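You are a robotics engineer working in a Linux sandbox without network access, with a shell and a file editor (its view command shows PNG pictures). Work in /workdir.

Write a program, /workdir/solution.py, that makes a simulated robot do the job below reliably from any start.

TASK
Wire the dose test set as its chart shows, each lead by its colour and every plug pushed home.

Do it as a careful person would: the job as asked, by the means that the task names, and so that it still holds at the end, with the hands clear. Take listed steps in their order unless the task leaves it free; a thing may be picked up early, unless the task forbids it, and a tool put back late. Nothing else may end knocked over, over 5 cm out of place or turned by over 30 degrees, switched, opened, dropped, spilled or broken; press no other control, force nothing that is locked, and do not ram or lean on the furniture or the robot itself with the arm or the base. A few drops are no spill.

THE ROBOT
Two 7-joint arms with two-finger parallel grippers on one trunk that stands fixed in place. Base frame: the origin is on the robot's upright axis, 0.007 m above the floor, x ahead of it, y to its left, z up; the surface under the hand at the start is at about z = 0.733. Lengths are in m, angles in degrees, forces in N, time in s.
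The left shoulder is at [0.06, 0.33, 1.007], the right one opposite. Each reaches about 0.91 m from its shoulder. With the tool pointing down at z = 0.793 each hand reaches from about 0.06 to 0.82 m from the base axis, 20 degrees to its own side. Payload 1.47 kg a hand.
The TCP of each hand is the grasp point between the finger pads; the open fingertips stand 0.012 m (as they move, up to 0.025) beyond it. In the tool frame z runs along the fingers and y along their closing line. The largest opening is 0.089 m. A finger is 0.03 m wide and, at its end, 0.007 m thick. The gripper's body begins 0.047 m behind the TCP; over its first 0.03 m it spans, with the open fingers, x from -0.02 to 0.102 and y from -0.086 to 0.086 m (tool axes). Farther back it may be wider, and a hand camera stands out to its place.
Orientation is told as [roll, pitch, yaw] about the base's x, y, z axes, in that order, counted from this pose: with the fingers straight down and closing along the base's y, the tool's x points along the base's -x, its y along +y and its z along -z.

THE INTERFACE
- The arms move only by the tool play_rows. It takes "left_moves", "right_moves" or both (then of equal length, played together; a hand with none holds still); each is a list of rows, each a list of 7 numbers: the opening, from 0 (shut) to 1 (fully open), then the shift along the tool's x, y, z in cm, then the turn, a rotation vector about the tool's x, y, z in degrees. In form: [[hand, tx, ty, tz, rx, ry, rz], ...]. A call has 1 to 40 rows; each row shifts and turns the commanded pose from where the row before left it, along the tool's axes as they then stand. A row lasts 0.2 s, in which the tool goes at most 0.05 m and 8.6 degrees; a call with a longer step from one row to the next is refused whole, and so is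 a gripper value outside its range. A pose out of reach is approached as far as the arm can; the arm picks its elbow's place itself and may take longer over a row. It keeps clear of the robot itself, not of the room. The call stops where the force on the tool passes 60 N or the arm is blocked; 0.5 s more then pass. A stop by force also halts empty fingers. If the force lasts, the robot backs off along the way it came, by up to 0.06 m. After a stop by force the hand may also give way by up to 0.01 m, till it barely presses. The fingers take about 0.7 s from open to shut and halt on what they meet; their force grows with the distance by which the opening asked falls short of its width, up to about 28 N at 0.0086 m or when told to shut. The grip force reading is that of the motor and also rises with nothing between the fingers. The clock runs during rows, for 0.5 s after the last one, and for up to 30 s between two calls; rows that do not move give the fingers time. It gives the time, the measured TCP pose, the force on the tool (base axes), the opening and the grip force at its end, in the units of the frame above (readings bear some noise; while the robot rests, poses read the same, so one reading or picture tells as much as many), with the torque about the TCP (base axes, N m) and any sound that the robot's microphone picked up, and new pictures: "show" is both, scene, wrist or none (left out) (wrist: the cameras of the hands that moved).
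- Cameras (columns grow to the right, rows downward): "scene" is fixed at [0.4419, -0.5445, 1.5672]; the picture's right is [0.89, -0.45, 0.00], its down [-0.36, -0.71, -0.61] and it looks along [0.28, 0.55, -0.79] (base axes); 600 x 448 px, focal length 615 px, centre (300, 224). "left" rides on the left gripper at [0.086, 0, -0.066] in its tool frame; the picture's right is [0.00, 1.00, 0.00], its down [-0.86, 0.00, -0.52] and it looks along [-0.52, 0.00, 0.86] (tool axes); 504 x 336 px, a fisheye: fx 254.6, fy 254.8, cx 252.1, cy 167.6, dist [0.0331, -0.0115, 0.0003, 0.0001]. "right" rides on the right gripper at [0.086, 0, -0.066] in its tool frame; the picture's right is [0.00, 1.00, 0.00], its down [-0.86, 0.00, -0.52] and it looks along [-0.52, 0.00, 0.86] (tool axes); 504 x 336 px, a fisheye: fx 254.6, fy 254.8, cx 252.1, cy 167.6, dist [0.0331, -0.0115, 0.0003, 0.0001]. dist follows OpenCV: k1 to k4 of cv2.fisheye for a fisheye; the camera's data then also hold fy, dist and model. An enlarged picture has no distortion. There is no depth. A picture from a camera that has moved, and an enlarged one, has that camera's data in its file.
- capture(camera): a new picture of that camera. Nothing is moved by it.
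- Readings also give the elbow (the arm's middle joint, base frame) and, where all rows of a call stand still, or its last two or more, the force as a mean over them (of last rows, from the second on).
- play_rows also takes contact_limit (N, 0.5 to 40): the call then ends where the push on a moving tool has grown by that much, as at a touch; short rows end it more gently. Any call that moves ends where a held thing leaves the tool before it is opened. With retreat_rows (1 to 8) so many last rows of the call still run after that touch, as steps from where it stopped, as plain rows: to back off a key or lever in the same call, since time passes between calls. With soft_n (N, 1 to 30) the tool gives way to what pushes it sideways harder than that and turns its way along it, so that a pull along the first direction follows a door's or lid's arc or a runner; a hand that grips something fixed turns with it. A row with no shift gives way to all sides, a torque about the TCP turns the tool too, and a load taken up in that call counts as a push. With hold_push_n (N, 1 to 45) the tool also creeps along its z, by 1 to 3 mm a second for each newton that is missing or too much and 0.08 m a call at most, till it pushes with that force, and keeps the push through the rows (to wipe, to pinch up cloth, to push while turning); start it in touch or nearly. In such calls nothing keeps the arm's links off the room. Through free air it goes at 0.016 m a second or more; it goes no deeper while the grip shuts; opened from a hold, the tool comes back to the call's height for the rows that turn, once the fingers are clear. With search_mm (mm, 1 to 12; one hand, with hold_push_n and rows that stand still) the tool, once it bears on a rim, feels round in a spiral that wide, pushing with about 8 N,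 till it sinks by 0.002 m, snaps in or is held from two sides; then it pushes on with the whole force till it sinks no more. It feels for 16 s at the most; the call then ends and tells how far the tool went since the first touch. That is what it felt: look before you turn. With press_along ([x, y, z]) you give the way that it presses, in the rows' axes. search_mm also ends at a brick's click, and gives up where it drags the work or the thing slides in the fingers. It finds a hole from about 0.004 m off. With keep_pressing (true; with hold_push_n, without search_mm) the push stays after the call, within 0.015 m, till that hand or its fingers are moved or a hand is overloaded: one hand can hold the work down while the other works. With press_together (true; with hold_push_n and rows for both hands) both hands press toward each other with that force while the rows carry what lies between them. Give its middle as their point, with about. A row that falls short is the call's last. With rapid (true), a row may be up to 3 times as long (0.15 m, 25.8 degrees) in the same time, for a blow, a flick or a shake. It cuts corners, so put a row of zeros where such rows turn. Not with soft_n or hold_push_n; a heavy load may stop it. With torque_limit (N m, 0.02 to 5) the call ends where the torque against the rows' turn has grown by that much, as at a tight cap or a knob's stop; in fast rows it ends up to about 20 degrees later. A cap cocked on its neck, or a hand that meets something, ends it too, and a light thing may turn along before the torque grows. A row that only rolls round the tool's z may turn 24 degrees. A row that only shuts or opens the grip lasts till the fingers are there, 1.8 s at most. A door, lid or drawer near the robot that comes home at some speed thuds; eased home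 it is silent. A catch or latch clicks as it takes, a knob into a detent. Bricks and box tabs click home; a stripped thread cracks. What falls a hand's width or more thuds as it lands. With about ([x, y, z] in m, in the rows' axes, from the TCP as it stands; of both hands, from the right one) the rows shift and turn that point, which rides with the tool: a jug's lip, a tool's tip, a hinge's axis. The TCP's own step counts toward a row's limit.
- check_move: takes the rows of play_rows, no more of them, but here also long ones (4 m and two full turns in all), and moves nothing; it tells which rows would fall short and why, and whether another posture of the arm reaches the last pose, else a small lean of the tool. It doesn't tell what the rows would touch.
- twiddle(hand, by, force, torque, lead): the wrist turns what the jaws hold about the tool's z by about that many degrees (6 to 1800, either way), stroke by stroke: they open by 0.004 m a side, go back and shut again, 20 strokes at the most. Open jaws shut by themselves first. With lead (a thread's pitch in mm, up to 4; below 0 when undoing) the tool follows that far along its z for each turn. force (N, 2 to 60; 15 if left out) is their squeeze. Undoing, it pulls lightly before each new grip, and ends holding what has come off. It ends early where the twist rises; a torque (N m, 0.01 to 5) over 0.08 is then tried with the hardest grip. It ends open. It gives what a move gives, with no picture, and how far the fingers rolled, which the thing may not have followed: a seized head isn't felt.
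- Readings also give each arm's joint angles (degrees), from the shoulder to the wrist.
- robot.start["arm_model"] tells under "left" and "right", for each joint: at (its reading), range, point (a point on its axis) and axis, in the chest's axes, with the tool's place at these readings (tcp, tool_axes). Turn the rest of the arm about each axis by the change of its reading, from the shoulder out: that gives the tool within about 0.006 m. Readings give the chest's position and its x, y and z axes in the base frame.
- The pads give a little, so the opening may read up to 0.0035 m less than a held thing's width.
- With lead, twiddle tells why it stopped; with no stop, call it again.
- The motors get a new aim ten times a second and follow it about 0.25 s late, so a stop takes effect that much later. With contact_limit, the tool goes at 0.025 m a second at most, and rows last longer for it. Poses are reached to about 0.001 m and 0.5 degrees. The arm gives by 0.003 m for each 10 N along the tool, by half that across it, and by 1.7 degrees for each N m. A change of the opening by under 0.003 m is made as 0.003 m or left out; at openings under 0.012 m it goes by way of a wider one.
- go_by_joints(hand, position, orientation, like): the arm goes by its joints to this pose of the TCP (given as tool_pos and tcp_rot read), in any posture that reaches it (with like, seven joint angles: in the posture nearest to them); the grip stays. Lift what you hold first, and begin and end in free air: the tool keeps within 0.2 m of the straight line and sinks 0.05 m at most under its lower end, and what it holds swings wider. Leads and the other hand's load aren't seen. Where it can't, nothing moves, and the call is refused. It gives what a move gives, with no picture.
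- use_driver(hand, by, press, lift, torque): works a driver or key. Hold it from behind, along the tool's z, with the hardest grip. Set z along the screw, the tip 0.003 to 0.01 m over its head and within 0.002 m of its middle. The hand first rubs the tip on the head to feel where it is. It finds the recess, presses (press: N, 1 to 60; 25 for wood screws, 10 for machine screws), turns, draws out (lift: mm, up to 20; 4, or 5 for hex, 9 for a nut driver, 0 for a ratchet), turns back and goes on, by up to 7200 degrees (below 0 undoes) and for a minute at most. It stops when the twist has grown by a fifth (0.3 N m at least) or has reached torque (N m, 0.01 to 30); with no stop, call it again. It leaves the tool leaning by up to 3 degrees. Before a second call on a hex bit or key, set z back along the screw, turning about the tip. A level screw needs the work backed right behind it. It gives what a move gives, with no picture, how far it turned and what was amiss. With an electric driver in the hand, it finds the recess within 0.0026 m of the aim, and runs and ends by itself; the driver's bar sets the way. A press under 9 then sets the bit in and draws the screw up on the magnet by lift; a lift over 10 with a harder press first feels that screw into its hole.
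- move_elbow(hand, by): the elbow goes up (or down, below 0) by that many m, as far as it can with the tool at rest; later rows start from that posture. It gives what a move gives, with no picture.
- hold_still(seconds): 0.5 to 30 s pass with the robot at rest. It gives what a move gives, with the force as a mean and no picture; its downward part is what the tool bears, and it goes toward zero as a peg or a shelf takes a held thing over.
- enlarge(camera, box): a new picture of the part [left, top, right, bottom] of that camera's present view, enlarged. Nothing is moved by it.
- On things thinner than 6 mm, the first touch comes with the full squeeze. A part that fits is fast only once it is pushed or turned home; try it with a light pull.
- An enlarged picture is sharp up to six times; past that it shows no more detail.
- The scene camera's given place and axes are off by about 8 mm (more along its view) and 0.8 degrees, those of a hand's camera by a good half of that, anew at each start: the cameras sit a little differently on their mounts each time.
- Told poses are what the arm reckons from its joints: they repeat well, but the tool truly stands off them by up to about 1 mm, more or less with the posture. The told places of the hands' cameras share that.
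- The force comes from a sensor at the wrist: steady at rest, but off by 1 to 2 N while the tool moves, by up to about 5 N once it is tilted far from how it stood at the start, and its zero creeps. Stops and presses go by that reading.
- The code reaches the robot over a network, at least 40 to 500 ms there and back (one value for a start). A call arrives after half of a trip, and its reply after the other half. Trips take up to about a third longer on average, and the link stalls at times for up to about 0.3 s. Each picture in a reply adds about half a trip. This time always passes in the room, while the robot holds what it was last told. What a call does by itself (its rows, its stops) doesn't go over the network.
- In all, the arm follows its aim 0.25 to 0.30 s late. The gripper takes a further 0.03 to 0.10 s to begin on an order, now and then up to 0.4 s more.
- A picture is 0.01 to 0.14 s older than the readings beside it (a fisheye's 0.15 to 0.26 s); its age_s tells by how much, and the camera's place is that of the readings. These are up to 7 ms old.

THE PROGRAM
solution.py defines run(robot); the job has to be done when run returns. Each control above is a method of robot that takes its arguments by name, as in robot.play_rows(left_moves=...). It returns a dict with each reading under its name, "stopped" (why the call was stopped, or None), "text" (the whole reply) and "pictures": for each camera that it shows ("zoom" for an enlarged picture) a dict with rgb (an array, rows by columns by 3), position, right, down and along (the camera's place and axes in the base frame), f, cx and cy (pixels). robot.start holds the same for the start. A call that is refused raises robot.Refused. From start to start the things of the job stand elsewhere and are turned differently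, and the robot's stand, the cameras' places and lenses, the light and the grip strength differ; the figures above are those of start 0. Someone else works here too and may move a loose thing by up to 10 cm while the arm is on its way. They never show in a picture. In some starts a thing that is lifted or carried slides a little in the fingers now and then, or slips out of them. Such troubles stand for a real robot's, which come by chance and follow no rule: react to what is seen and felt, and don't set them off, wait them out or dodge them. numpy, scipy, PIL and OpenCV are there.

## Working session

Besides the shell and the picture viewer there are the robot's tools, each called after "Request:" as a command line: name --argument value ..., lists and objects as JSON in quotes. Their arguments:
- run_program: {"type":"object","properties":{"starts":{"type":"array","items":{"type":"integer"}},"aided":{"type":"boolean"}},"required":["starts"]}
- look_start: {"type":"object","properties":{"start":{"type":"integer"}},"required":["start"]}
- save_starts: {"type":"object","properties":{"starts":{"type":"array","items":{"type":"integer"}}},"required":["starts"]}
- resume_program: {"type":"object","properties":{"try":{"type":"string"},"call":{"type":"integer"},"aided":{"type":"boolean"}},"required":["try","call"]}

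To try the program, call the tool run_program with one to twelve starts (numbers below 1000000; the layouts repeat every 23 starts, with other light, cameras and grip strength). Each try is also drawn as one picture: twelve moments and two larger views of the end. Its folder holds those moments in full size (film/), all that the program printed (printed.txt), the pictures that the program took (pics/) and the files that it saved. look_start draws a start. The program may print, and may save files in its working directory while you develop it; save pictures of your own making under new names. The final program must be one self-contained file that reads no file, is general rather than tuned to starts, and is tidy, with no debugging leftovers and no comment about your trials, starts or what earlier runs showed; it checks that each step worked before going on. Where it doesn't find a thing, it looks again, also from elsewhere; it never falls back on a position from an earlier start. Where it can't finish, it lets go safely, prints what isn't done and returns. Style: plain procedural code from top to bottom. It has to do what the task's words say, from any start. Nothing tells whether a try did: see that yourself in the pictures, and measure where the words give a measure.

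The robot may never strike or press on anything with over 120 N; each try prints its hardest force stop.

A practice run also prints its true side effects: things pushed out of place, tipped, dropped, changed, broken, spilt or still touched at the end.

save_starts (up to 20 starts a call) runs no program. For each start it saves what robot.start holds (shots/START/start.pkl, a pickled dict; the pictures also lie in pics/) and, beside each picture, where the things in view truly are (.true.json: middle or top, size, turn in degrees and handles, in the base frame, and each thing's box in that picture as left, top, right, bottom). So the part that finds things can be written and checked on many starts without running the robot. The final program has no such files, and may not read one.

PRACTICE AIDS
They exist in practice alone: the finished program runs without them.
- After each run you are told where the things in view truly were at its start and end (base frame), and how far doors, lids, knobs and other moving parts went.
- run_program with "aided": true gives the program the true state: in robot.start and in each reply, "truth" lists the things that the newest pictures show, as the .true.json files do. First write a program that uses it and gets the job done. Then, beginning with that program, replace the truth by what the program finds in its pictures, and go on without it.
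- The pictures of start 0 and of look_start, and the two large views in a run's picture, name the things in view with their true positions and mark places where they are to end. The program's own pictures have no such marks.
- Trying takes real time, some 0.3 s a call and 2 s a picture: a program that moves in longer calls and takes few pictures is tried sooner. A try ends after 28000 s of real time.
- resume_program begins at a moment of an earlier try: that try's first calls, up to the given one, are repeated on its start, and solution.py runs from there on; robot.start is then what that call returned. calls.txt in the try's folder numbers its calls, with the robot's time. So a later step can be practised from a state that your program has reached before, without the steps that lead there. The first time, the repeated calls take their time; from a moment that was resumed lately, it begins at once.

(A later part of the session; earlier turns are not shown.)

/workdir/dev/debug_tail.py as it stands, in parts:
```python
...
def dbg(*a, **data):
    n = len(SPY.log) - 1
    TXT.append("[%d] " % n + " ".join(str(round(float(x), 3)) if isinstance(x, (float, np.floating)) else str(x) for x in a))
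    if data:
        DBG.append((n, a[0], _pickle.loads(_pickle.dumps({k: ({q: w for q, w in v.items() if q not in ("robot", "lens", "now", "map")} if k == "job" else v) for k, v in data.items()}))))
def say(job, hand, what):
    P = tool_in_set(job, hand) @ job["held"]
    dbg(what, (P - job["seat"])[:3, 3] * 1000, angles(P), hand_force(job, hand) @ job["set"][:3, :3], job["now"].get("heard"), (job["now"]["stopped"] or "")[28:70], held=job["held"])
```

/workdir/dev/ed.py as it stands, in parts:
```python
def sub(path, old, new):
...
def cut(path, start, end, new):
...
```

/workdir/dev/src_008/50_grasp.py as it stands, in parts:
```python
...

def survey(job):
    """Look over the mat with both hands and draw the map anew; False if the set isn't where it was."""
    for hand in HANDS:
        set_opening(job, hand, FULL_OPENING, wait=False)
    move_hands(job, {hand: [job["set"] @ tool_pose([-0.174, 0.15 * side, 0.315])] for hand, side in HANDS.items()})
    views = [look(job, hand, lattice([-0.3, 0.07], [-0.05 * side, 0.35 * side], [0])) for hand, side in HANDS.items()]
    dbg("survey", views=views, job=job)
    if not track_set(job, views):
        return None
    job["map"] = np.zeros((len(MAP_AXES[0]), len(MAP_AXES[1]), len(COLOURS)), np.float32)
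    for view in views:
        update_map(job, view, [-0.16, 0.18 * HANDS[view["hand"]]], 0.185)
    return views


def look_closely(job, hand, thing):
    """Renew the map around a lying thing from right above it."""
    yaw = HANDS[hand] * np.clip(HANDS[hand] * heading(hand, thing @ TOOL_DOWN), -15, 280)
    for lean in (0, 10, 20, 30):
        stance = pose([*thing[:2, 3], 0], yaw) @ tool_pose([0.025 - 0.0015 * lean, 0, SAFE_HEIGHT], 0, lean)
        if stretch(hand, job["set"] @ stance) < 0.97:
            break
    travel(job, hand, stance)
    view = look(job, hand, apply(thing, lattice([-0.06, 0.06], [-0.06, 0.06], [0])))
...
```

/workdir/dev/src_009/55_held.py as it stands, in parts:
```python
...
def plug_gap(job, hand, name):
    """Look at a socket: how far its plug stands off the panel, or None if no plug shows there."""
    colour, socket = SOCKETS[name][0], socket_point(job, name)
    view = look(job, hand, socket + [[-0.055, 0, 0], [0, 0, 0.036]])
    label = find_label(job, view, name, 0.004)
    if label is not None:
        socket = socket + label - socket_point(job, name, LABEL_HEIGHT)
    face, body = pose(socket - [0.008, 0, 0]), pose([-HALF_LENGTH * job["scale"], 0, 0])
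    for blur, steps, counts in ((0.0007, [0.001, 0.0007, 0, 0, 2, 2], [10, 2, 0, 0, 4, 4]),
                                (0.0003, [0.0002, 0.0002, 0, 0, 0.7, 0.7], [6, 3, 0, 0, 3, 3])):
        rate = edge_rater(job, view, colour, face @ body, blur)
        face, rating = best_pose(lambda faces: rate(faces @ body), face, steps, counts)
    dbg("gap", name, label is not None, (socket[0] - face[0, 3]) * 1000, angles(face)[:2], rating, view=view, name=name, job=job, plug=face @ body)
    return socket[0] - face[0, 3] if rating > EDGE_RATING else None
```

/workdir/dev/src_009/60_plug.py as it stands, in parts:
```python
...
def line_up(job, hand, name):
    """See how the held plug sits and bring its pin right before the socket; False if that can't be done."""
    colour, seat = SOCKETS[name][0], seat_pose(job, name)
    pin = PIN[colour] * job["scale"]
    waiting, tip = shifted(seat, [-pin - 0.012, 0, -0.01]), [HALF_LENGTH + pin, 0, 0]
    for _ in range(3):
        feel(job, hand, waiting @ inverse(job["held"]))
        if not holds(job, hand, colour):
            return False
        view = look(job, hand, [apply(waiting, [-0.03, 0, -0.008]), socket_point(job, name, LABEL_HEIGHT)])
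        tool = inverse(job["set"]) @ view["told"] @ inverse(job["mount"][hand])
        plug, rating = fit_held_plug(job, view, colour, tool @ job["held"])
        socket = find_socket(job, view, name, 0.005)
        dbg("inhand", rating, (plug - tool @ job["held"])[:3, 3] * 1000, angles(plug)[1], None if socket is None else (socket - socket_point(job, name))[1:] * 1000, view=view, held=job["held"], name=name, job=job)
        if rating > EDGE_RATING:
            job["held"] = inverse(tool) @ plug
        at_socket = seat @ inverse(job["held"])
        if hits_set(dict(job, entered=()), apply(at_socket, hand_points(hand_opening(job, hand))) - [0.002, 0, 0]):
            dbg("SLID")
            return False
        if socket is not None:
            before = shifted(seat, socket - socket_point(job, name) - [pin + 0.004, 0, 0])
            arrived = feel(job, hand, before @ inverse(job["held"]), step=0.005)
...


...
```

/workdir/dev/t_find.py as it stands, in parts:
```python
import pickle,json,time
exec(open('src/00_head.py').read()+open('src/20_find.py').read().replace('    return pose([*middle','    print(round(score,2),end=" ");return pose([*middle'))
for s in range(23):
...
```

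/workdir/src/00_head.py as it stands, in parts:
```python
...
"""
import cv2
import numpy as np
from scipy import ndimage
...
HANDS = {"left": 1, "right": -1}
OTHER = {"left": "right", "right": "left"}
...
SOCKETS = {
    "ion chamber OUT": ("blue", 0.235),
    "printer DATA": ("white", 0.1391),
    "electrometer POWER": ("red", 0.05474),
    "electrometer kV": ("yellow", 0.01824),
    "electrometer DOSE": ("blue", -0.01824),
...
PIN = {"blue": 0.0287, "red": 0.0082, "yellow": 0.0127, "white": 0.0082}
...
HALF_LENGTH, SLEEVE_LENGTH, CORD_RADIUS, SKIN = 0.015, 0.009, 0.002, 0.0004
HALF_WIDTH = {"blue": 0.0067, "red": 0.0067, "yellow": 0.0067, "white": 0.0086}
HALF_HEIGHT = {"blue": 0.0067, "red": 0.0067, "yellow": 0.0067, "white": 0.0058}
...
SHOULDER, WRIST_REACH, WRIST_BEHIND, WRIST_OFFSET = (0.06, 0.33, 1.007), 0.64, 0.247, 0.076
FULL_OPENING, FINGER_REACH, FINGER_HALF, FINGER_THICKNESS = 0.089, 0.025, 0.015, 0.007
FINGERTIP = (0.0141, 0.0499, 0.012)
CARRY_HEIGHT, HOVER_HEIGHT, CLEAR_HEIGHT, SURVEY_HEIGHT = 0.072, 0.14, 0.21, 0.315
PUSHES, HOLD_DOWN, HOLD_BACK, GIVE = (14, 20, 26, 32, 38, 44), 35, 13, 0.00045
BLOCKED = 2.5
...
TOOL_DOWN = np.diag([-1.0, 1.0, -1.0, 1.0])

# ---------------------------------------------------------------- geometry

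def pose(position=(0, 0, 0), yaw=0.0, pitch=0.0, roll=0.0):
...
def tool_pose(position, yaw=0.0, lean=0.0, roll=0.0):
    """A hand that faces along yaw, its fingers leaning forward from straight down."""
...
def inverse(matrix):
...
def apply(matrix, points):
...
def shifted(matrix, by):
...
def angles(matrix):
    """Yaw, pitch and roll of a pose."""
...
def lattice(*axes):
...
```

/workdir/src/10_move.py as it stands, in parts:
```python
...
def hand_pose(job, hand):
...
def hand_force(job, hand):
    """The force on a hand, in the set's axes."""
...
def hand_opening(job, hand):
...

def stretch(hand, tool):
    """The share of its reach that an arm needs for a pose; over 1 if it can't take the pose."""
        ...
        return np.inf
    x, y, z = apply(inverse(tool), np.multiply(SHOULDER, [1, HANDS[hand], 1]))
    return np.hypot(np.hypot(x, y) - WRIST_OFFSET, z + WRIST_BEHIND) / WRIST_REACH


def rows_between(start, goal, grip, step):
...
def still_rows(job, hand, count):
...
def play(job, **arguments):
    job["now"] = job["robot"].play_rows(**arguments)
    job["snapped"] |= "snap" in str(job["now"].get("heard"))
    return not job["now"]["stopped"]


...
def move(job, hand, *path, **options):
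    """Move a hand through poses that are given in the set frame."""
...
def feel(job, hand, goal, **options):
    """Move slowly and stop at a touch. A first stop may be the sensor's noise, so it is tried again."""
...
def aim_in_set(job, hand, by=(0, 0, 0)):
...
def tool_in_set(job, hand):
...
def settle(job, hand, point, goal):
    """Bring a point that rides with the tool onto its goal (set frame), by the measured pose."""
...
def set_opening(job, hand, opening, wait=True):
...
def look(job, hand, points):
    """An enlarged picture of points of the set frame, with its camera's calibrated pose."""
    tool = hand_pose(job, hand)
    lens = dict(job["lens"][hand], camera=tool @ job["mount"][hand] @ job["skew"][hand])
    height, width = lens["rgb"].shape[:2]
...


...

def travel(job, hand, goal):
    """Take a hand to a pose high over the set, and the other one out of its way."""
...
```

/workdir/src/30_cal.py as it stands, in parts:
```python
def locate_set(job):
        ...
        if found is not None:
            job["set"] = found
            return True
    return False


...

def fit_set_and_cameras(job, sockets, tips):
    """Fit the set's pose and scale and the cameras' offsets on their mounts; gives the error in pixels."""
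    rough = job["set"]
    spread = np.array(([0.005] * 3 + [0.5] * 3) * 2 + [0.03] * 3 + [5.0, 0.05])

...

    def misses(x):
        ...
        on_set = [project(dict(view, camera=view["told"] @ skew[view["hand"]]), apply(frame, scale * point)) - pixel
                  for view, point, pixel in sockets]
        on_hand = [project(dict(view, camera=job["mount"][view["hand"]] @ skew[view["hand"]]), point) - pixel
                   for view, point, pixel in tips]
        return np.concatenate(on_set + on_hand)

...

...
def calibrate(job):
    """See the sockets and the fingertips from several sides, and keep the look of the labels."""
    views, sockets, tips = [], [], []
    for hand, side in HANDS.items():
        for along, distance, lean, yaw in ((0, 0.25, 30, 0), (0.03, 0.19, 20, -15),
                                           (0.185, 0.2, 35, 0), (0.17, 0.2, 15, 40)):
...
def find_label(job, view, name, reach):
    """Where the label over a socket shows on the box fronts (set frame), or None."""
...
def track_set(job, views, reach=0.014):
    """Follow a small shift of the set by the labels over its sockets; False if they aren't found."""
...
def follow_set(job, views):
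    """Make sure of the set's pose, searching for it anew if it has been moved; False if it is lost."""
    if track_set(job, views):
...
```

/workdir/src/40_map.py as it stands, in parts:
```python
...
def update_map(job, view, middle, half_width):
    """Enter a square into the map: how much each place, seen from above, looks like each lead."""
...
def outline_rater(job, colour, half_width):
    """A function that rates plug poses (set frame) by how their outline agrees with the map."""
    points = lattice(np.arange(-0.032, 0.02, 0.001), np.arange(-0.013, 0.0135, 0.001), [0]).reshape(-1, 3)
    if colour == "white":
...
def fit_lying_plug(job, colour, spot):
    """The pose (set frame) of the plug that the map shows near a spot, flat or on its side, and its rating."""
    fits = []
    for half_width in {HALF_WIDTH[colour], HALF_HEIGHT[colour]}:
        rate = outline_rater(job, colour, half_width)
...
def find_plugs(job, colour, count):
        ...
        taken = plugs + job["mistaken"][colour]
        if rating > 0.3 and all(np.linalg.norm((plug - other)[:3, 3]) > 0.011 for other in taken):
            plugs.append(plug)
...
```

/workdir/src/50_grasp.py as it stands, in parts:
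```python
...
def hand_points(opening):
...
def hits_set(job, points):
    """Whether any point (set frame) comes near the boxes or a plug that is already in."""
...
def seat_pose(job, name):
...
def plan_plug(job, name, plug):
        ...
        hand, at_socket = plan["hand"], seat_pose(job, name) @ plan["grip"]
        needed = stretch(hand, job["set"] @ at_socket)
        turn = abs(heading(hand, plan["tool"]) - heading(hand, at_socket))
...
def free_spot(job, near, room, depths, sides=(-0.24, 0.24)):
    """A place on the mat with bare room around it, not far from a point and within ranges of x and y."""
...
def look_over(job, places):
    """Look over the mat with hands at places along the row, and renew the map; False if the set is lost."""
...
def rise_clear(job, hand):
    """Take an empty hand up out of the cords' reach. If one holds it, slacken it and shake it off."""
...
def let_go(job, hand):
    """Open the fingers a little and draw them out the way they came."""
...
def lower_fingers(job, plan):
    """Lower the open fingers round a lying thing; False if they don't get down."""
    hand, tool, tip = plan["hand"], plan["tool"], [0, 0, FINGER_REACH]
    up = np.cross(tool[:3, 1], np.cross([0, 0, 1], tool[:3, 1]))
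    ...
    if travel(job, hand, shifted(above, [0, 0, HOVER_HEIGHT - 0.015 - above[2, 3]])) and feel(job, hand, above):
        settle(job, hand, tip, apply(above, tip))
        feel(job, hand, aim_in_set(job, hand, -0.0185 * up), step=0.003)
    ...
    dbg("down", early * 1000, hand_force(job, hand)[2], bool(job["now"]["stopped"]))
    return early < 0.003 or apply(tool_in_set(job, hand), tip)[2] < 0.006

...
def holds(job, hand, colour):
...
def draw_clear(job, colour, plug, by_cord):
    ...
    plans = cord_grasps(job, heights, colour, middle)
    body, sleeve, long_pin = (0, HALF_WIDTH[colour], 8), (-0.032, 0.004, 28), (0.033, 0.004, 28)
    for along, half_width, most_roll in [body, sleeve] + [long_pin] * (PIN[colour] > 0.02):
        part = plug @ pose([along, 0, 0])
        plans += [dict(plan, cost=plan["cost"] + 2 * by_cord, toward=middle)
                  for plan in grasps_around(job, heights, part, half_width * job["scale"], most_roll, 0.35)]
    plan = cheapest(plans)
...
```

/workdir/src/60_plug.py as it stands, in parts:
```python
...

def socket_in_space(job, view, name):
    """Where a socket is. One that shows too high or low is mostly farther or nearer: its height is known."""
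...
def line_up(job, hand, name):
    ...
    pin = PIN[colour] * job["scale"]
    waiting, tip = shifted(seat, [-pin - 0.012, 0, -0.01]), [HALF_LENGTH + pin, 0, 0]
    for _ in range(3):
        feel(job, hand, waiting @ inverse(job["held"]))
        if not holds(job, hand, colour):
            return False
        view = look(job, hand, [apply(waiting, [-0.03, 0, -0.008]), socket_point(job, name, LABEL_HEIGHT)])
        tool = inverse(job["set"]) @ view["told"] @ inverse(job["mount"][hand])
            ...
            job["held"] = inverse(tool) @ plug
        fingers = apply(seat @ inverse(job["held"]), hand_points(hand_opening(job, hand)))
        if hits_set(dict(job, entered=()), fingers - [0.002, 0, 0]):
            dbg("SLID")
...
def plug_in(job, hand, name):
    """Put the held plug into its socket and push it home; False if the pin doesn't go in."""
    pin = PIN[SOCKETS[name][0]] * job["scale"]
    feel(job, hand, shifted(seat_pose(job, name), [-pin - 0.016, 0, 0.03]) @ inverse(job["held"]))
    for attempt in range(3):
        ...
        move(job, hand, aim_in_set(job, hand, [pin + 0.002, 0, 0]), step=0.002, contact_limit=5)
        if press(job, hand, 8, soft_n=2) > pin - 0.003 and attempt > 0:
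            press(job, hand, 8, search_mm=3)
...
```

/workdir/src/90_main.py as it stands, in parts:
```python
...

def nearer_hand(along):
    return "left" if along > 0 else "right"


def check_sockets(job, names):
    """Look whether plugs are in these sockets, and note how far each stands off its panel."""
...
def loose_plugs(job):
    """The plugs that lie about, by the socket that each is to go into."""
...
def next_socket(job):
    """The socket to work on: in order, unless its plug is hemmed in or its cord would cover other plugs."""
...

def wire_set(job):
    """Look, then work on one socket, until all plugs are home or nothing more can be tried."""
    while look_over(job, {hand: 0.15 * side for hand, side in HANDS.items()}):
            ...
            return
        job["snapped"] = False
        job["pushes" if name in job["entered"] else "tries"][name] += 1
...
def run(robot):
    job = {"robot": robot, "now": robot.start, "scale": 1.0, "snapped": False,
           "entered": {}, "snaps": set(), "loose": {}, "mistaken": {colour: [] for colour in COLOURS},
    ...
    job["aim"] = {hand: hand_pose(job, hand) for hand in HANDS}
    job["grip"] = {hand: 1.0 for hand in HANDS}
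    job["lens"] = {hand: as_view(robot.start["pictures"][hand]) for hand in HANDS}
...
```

```bash
cd /workdir && cp -r src dev/src_010 && cat dev/ed.py dev/mk.sh && cat > /tmp/e1.py <<'E'
import sys; sys.path.insert(0,'dev')
from ed import *
sub('00_head.py','PUSHES, HOLD_DOWN, HOLD_BACK, GIVE = (14, 20, 26, 32, 38, 44), 35, 13, 0.00045',
 'PUSHES, HOLD, MOST_GIVE = (8, 13, 18, 23, 28, 33, 38, 44), np.array([15.0, 0, 36]), 0.032')
sub('00_head.py','FINGERTIP = (0.0141, 0.0499, 0.012)','OPEN_TIP, SHUT_TIP = (0.0141, 0.0499, 0.012), (0, 0, FINGER_REACH)')
sub('30_cal.py','FINGERTIP','OPEN_TIP')
# moving
sub('10_move.py','''def stretch(hand, tool):''','''def shoulder(hand):
    return np.multiply(SHOULDER, [1, HANDS[hand], 1])


def stretch(hand, tool):''')
sub('10_move.py','apply(inverse(tool), np.multiply(SHOULDER, [1, HANDS[hand], 1]))','apply(inverse(tool), shoulder(hand))')
sub('10_move.py','''    job["now"] = job["robot"].play_rows(**arguments)
''','''    job["now"], job["at_rest"] = job["robot"].play_rows(**arguments), False
''')
sub('10_move.py','''    tool = hand_pose(job, hand)
    lens =''','''    if not job["at_rest"]:
        job["now"], job["at_rest"] = job["robot"].hold_still(seconds=0.5), True
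    tool = hand_pose(job, hand)
    lens =''')
sub('10_move.py','''def travel(job''','''def mend_posture(job, hand):
    """Where an arm has wound its shoulder round toward a stop, give it back the posture of the start."""
    robot, now = job["robot"], job["now"]
    if abs(now[hand + "_joint angles"][2]) > 125:
        with suppress(robot.Refused):
            job["now"] = robot.go_by_joints(hand=hand, position=now[hand + "_tool_pos"],
                                            orientation=now[hand + "_tcp_rot"], like=job["posture"][hand])
            job["aim"][hand] = hand_pose(job, hand)
        dbg("MENDED", hand, job["now"][hand + "_joint angles"][:3])


def travel(job''')
sub('00_head.py','import cv2\n','from contextlib import suppress\n\nimport cv2\n')
# calibration
cut('30_cal.py','def fit_set_and_cameras','    rough = job','''def fit_set_and_cameras(job):
    """Fit the set's pose and scale and the cameras' offsets on their mounts to the sockets and
    fingertips seen and the mat's height as felt; gives the error in pixels."""
''')
sub('30_cal.py','''                  for view, point, pixel in sockets]''','''                  for view, point, pixel in job["sockets"]]''')
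sub('30_cal.py','''                   for view, point, pixel in tips]
        return np.concatenate(on_set + on_hand)''','''                   for view, point, pixel in job["tips"]]
        return np.concatenate([*on_set, *on_hand, (frame[2, 3] - np.array(job["felt"])) / 0.0001])''')
sub('30_cal.py','''    views, sockets, tips = [], [], []
''','''    views, sockets, tips = [], [], []
    job.update(sockets=sockets, tips=tips, felt=[], labels={})
''')
sub('30_cal.py','fit_set_and_cameras(job, sockets, tips)\n    job["labels"] = {}\n','fit_set_and_cameras(job)\n')
sub('30_cal.py','''        job["set"] = found
        track_set(job, views, 0.03)
''','''        drift = inverse(job["set"]) @ job["place"]
        job["set"] = found
        track_set(job, views, 0.03)
        if np.linalg.norm((job["set"] @ drift - job["place"])[:3, 3]) > 0.04:
            job["place"] = job["set"] @ drift
''')
sub('30_cal.py','''    """Make sure of the set's pose, searching for it anew if it has been moved; False if it is lost."""''',
'''    """Make sure of the set's pose. If it doesn't show there, search for it anew and give False.
    Where someone has moved it, that is its place from now on."""''')
# map
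sub('40_map.py','for half_width in {HALF_WIDTH[colour], HALF_HEIGHT[colour]}:','for half_width in {HALF_WIDTH[colour], HALF_HEIGHT[colour], HALF_WIDTH[colour] + 0.0025}:')
sub('40_map.py','flat or on its side, and its rating."""','flat, on its side or\n    blurred, and its rating."""')
sub('40_map.py','np.arange(-0.013, 0.0135, 0.001)','np.arange(-0.015, 0.0155, 0.001)')
sub('40_map.py','if rating > 0.3 and all(','if rating > 0.3 and plug[0, 3] < 0 and all(')
sub('55_held.py','find_label(job, view, name, 0.004)','find_label(job, view, name, 0.007)')
# grasp
sub('50_grasp.py','needed = stretch(hand, job["set"] @ at_socket)','needed = stretch(hand, job["set"] @ shifted(at_socket, [0.02, 0, 0]))')
sub('50_grasp.py','''    hand, tool, tip = plan["hand"], plan["tool"], [0, 0, FINGER_REACH]''','''    hand, tool = plan["hand"], plan["tool"]''')
sub('50_grasp.py','settle(job, hand, tip, apply(above, tip))','settle(job, hand, SHUT_TIP, apply(above, SHUT_TIP))')
sub('50_grasp.py','apply(tool_in_set(job, hand), tip)[2] < 0.006','apply(tool_in_set(job, hand), SHUT_TIP)[2] < 0.007')
sub('50_grasp.py','''    body, sleeve, long_pin = (0, HALF_WIDTH[colour], 8), (-0.032, 0.004, 28), (0.033, 0.004, 28)
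    for along, half_width, most_roll in''','''    body, sleeve, long_pin = (0, HALF_WIDTH[colour], 8, 0.35), (-0.032, 0.004, 28, 0.9), (0.033, 0.004, 28, 0.7)
    for along, half_width, most_roll, least_hold in''')
sub('50_grasp.py','most_roll, 0.35)]','most_roll, least_hold)]')
cut('60_plug.py','# ------','def socket_in_space','''# ---------------------------------------------------------------- holding the set

def touch_mat(job, hand, spot, tilts):
    """Set the shut fingers down on the mat, tilted away from the other hand; False if they don't get down."""
    side = HANDS[hand]
    tools = [tool_pose(spot, 40 * side, 0, -tilt * side) @ pose(np.negative(SHUT_TIP)) for tilt in tilts]
    tool = min(tools, key=lambda tool: max(stretch(hand, job["set"] @ tool), 0.88))
    set_opening(job, hand, 0, wait=False)
    above = shifted(tool, [0, 0.015 * side, 0.075])
    if move(job, hand, shifted(above, [0, 0.035 * side, 0.06]), above):
        feel(job, hand, shifted(tool, [0, 0, -0.004]))
    job["foot"] = apply(tool_in_set(job, hand), SHUT_TIP)
    dbg("brace", spot[:2] * 1000, angles(tool @ TOOL_DOWN)[2], job["foot"][2] * 1000)
    if job["foot"][2] > 0.009:
        lift_off_mat(job, hand)
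    return job["foot"] is not None


def lift_off_mat(job, hand):
    bear_force(job, hand, np.zeros(3))
    job["aim"][hand], job["foot"] = hand_pose(job, hand), None
    move(job, hand, aim_in_set(job, hand, [0, 0, 0.012]))
    feel(job, hand, aim_in_set(job, hand, [0, 0.03 * HANDS[hand], 0.05]))
    rise_clear(job, hand)


def give(job, hand, force):
    """How far an arm yields to a force on its fingertips (set axes): mostly it swings about its shoulder."""
    arm = apply(tool_in_set(job, hand), SHUT_TIP) - apply(inverse(job["set"]), shoulder(hand))
    return 0.00015 * force + 0.0018 * np.cross(arm, np.cross(force, arm))


def bear_force(job, hand, force):
    """Strain an arm whose fingers rest on the mat, so that about this force acts on them (set axes)."""
    tool = tool_in_set(job, hand)
    goal = shifted(tool, give(job, hand, hand_force(job, hand) - force))
    play(job, **{hand + "_moves": rows_between(tool, goal, 0, 0.008) + still_rows(job, hand, 1)})


def push_along(job, hand, way, force, rows, **options):
    """Play rows while pushing with a force along a way (set axes)."""
    way = (job["set"][:3, :3] @ way @ hand_pose(job, hand)[:3, :3]).tolist()
    play(job, **{hand + "_moves": rows}, hold_push_n=float(force), press_along=way, **options)


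def follow_foot(job, hand):
    """Shift the set frame by as much as the fingers that hold it have gone along with it."""
    if job["foot"] is not None:
        job["set"] = job["set"] @ pose((apply(tool_in_set(job, hand), SHUT_TIP) - job["foot"]) * [1, 1, 0])


def hold_set_down(job, hand, name):
    """Press the free hand's fingers on the mat, near the line of a socket, and pull them back a
    little, so that a push at that socket doesn't shift the set."""
    side, along = HANDS[hand], SOCKETS[name][1]
    view = look(job, hand, lattice([-0.29, -0.11], [along + 0.03 * side, along + 0.22 * side], [0]))
    update_map(job, view, [-0.2, along + 0.125 * side], 0.09)
    spots = [free_spot(job, [-0.21, along, 0], 0.008, (-0.214, -0.17), along + side * np.array(span))
             for span in ((0.06, 0.13), (0.13, 0.19))]
    if any(touch_mat(job, hand, spot, (20, 29, 38)) for spot in spots):
        force = HOLD * min(MOST_GIVE / np.linalg.norm(give(job, hand, HOLD)), 1)
        for share in (0.6, 1, 1):
            bear_force(job, hand, share * force)
            dbg("held", hand_force(job, hand))
        push_along(job, hand, [0, 0, -1], force[2], still_rows(job, hand, 2), keep_pressing=True)
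        dbg("held", hand_force(job, hand), (apply(tool_in_set(job, hand), SHUT_TIP) - job["foot"])[:2] * 1000)
        follow_foot(job, hand)


def release_set(job, hand):
    if job["foot"] is not None:
        lift_off_mat(job, hand)


def touch_free_place(job, hand, along, tilts):
    spot = free_spot(job, [-0.2, along, 0], 0.01, (-0.214, -0.08), (along - 0.1, along + 0.1))
    return travel(job, hand, tool_pose(spot + [0, 0, CLEAR_HEIGHT])) and touch_mat(job, hand, spot, tilts)


def feel_mat_height(job):
    """Touch the bare mat with either hand, and bring the calibration into line with its height."""
    heights = []
    for hand, side in HANDS.items():
        if touch_free_place(job, hand, 0.13 * side, (0,)):
            push_along(job, hand, [0, 0, -1], 4, still_rows(job, hand, 3))
            heights.append(apply(hand_pose(job, hand), SHUT_TIP)[2])
            lift_off_mat(job, hand)
    dbg("felt", (np.array(heights) - job["set"][2, 3]) * 1000)
    if heights:
        job["felt"] = [min(np.mean(heights), min(heights) + 0.0007)]
        fit_set_and_cameras(job)


def slide_set_back(job):
    """Draw the set back to its place, with fingers pressed on its mat."""
    hand, way = nearer_hand(job["set"][1, 3]), set_drift(job)
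    dbg("plug", "back", way * 1000)
    if touch_free_place(job, hand, 0, (0, 20)):
        bear_force(job, hand, [0, 0, 20] - 7 * way / np.linalg.norm(way))
        tool = tool_in_set(job, hand)
        push_along(job, hand, [0, 0, -1], 20, rows_between(tool, shifted(tool, way), 0, 0.002)[:40])
        dbg("SLID_BACK", hand_force(job, hand), (apply(tool_in_set(job, hand), SHUT_TIP) - job["foot"])[:2] * 1000)
        follow_foot(job, hand)
        lift_off_mat(job, hand)


def set_drift(job):
    """The way from where the set stands to where it belongs (set axes)."""
    return (inverse(job["set"]) @ job["place"])[:3, 3] * [1, 1, 0]


# ---------------------------------------------------------------- plugging in

def look_from_side(job, hand, name):
    """Look over the mat with the free hand, beside the one that works at a socket."""
    return look_over(job, {hand: SOCKETS[name][1] + 0.18 * HANDS[hand]})


def press(job, hand, force, **options):
    """Push toward the boxes with a force; gives how far the plug's face should then be from them."""
    push_along(job, hand, [1, 0, 0], force, still_rows(job, hand, 6), **options)
    job["aim"][hand] = hand_pose(job, hand)
    follow_foot(job, OTHER[hand])
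    say(job, hand, "search" if "search_mm" in options else "push %d" % force)  # dbg
    return (job["seat"] - tool_in_set(job, hand) @ job["held"])[0, 3]


def push_home(job, hand, name):
    """Push ever harder till the plug snaps in, and once more, or till the fingers slide on.
    False if the pin seems only to bear on the socket's rim."""
    pin = PIN[SOCKETS[name][0]] * job["scale"]
    for force in PUSHES[:3] if job["foot"] is None else PUSHES:
        gap = press(job, hand, force, soft_n=2)
        if job["snapped"]:
            press(job, hand, force + 1, soft_n=2)
        if job["snapped"] or gap < -0.008 or (force > 20 and gap > pin - 0.002):
            break
    press(job, hand, 1, soft_n=2)
    return job["snapped"] or gap < pin - 0.0035


''')
sub('60_plug.py','''    waiting, tip = shifted(seat, [-pin - 0.012, 0, -0.01]), [HALF_LENGTH + pin, 0, 0]
    for _ in range(3):
        feel(job, hand, waiting @ inverse(job["held"]))
        if not holds(job, hand, colour):
            return False
''','''    waiting, tip = shifted(seat, [-pin - 0.013, 0, -0.01]), [HALF_LENGTH + pin, 0, 0]
    for attempt in range(3):
        feel(job, hand, waiting @ inverse(job["held"]))
        if not holds(job, hand, colour):
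            return False
        if attempt == 0 and job["foot"] is None:
            hold_set_down(job, OTHER[hand], name)
            feel(job, hand, waiting @ inverse(job["held"]))
''')
sub('60_plug.py','''        fingers = apply(seat @ inverse(job["held"]), hand_points(hand_opening(job, hand)))
        if hits_set(dict(job, entered=()), fingers - [0.002, 0, 0]):''','''        at_socket = seat @ inverse(job["held"])
        fingers = apply(at_socket, hand_points(hand_opening(job, hand)))
        if hits_set(dict(job, entered=()), fingers - [0.002, 0, 0]) or at_socket[0, 2] > np.sin(np.radians(37)):''')
cut('60_plug.py','''        if press(job, hand, 8, soft_n=2) > pin''',None,'''        if attempt > 0 and press(job, hand, 8, soft_n=2) > pin - 0.003:
            press(job, hand, 8, search_mm=3)
        # A plug that doesn't come away with a light pull is in its socket, too.
        entered = push_home(job, hand, name) or not feel(job, hand, aim_in_set(job, hand, [-0.012, 0, 0]))
        if entered:
            press(job, hand, 2, soft_n=2) if not job["snapped"] else None
            break
    release_set(job, OTHER[hand])
    return entered


def push_from_behind(job, hand, name):
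    """Push on the back of a plug that is only part of the way in, with the fingers round its sleeve."""
    job["seat"] = seat_pose(job, name)
    plug, back = shifted(job["seat"], [-job["entered"][name], 0, 0]), [-HALF_LENGTH * job["scale"], 0, 0]
    edge = pose([FINGER_HALF, 0, 0.012 - FINGER_REACH])
    grip = min((tool_pose(back, 0, lean) @ edge for lean in (0, 8, 16, 24)),
               key=lambda grip: max(stretch(hand, job["set"] @ shifted(plug @ grip, [0.025, 0, 0])), 0.96))
    job["held"] = inverse(grip)
    if lower_fingers(job, {"hand": hand, "tool": shifted(plug @ grip, [-0.006, 0, 0]), "opening": 0.02}):
        set_opening(job, hand, 0.008)
        if look_from_side(job, OTHER[hand], name):
            hold_set_down(job, OTHER[hand], name)
            push_home(job, hand, name)
            release_set(job, OTHER[hand])
        feel(job, hand, aim_in_set(job, hand, [-0.003, 0, 0]))
        set_opening(job, hand, 0.02)
    let_go(job, hand)
''')
sub('60_plug.py','''        if entered:
            press(job, hand, 2, soft_n=2) if not job["snapped"] else None
            break
''','''        if entered:
            break
''')
sub('60_plug.py','''    pin = PIN[SOCKETS[name][0]] * job["scale"]
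    feel(job, hand, shifted(seat_pose''','''    pin, entered = PIN[SOCKETS[name][0]] * job["scale"], False
    feel(job, hand, shifted(seat_pose''')
sub('90_main.py','''def nearer_hand(along):
    return "left" if along > 0 else "right"


''','')
sub('10_move.py','''def shoulder(hand):''','''def nearer_hand(along):
    return "left" if along > 0 else "right"


def shoulder(hand):''')
cut('90_main.py','def wire_set','        job["snapped"] = False','''def survey(job):
    """Look over the whole mat with both hands; False if the set is lost."""
    found = look_over(job, {hand: 0.15 * side for hand, side in HANDS.items()})
    for hand in HANDS:
        mend_posture(job, hand)
    return found


def wire_set(job):
    """Look, then work on one socket, until all plugs are home or nothing more can be tried."""
    slides = 0
    while survey(job):
        check_sockets(job, job["entered"])
        job["loose"] = loose_plugs(job)
        check_sockets(job, SOCKETS.keys() - job["entered"].keys() - job["loose"].keys())
        if np.linalg.norm(set_drift(job)) > 0.018 and slides < 4:
            slides += 1
            slide_set_back(job)
            continue
        name = next_socket(job)
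        if name is None or sum(job["tries"].values()) > 24:
            return
''')
sub('90_main.py','"scale": 1.0, "snapped": False,','"at_rest": True, "scale": 1.0, "foot": None, "snapped": False,')
sub('90_main.py','''    job["grip"] = {''','''    job["posture"] = {hand: robot.start[hand + "_joint angles"] for hand in HANDS}
    job["grip"] = {''')
sub('90_main.py','''        wire_set(job)
    print''','''        job["place"] = job["set"]
        if survey(job):
            feel_mat_height(job)
            wire_set(job)
    print''')
E
python3 /tmp/e1.py && sed -i 's/("robot", "lens", "now", "map")/("robot", "lens", "now", "map", "sockets", "tips")/; s/hand_force(job, hand) @ job\["set"\]\[:3, :3\]/hand_force(job, hand)/' dev/debug_tail.py && sh dev/mk.sh && python3 -m pyflakes solution.py 2>&1 | head; sed -n '/^def line_up/,/^def push_from/p' src/60_plug.py
```

```text
def sub(path, old, new):
    path='/workdir/src/'+path; s=open(path).read(); assert s.count(old)==1,(path,old[:60],s.count(old)); open(path,'w').write(s.replace(old,new))
def cut(path, start, end, new):
    path='/workdir/src/'+path; s=open(path).read(); i=s.index(start); j=s.index(end,i+1) if end else len(s); open(path,'w').write(s[:i]+new+s[j:])
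cd /workdir
cat src/*.py > dev/lib.py; printf '\n\ndef dbg(*a,**k):\n    if VERB[0]: print("   dbg",*a)\nVERB=[False]\ndef dbg_info(*a):\n    return " ".join("%%.3g" %% x for x in a)\n' >> dev/lib.py
cat src/*.py dev/debug_tail.py > solution.py
python3 -m pyflakes solution.py 2>/dev/null; python3 -m py_compile solution.py
python3.13: No module named pyflakes
def line_up(job, hand, name):
    """See how the held plug sits and bring its pin right before the socket; False if that can't be done."""
    colour, seat = SOCKETS[name][0], seat_pose(job, name)
    pin = PIN[colour] * job["scale"]
    waiting, tip = shifted(seat, [-pin - 0.013, 0, -0.01]), [HALF_LENGTH + pin, 0, 0]
    for attempt in range(3):
        feel(job, hand, waiting @ inverse(job["held"]))
        if not holds(job, hand, colour):
            return False
        if attempt == 0 and job["foot"] is None:
            hold_set_down(job, OTHER[hand], name)
            feel(job, hand, waiting @ inverse(job["held"]))
        view = look(job, hand, [apply(waiting, [-0.03, 0, -0.008]), socket_point(job, name, LABEL_HEIGHT)])
        tool = inverse(job["set"]) @ view["told"] @ inverse(job["mount"][hand])
        plug, rating = fit_held_plug(job, view, colour, tool @ job["held"])
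        socket = socket_in_space(job, view, name)
        dbg("inhand", rating, (plug - tool @ job["held"])[:3, 3] * 1000, angles(plug)[1], None if socket is None else (socket - socket_point(job, name))[:2] * 1000, view=view, held=job["held"], name=name, job=job)
        if rating > EDGE_RATING:
            job["held"] = inverse(tool) @ plug
        at_socket = seat @ inverse(job["held"])
        fingers = apply(at_socket, hand_points(hand_opening(job, hand)))
        if hits_set(dict(job, entered=()), fingers - [0.002, 0, 0]) or at_socket[0, 2] > np.sin(np.radians(37)):
            dbg("SLID")
            return False
        if socket is not None:
            job["seat"] = shifted(seat, socket - socket_point(job, name))
            before = shifted(job["seat"], [-pin - 0.004, 0, 0])
            arrived = feel(job, hand, before @ inverse(job["held"]), step=0.005)
            settle(job, hand, apply(job["held"], tip), apply(before, tip))
            return arrived
        waiting = shifted(waiting, [-0.008, 0, 0])
    return False


def plug_in(job, hand, name):
    """Put the held plug into its socket and push it home; False if the pin doesn't go in."""
    pin, entered = PIN[SOCKETS[name][0]] * job["scale"], False
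    feel(job, hand, shifted(seat_pose(job, name), [-pin - 0.016, 0, 0.03]) @ inverse(job["held"]))
    for attempt in range(3):
        if not line_up(job, hand, name):
            break
        say(job, hand, "aligned")  # dbg
        move(job, hand, aim_in_set(job, hand, [pin + 0.002, 0, 0]), step=0.002, contact_limit=5)
        if attempt > 0 and press(job, hand, 8, soft_n=2) > pin - 0.003:
            press(job, hand, 8, search_mm=3)
        # A plug that doesn't come away with a light pull is in its socket, too.
        entered = push_home(job, hand, name) or not feel(job, hand, aim_in_set(job, hand, [-0.012, 0, 0]))
        if entered:
            break
    release_set(job, OTHER[hand])
    return entered


def push_from_behind(job, hand, name):
```

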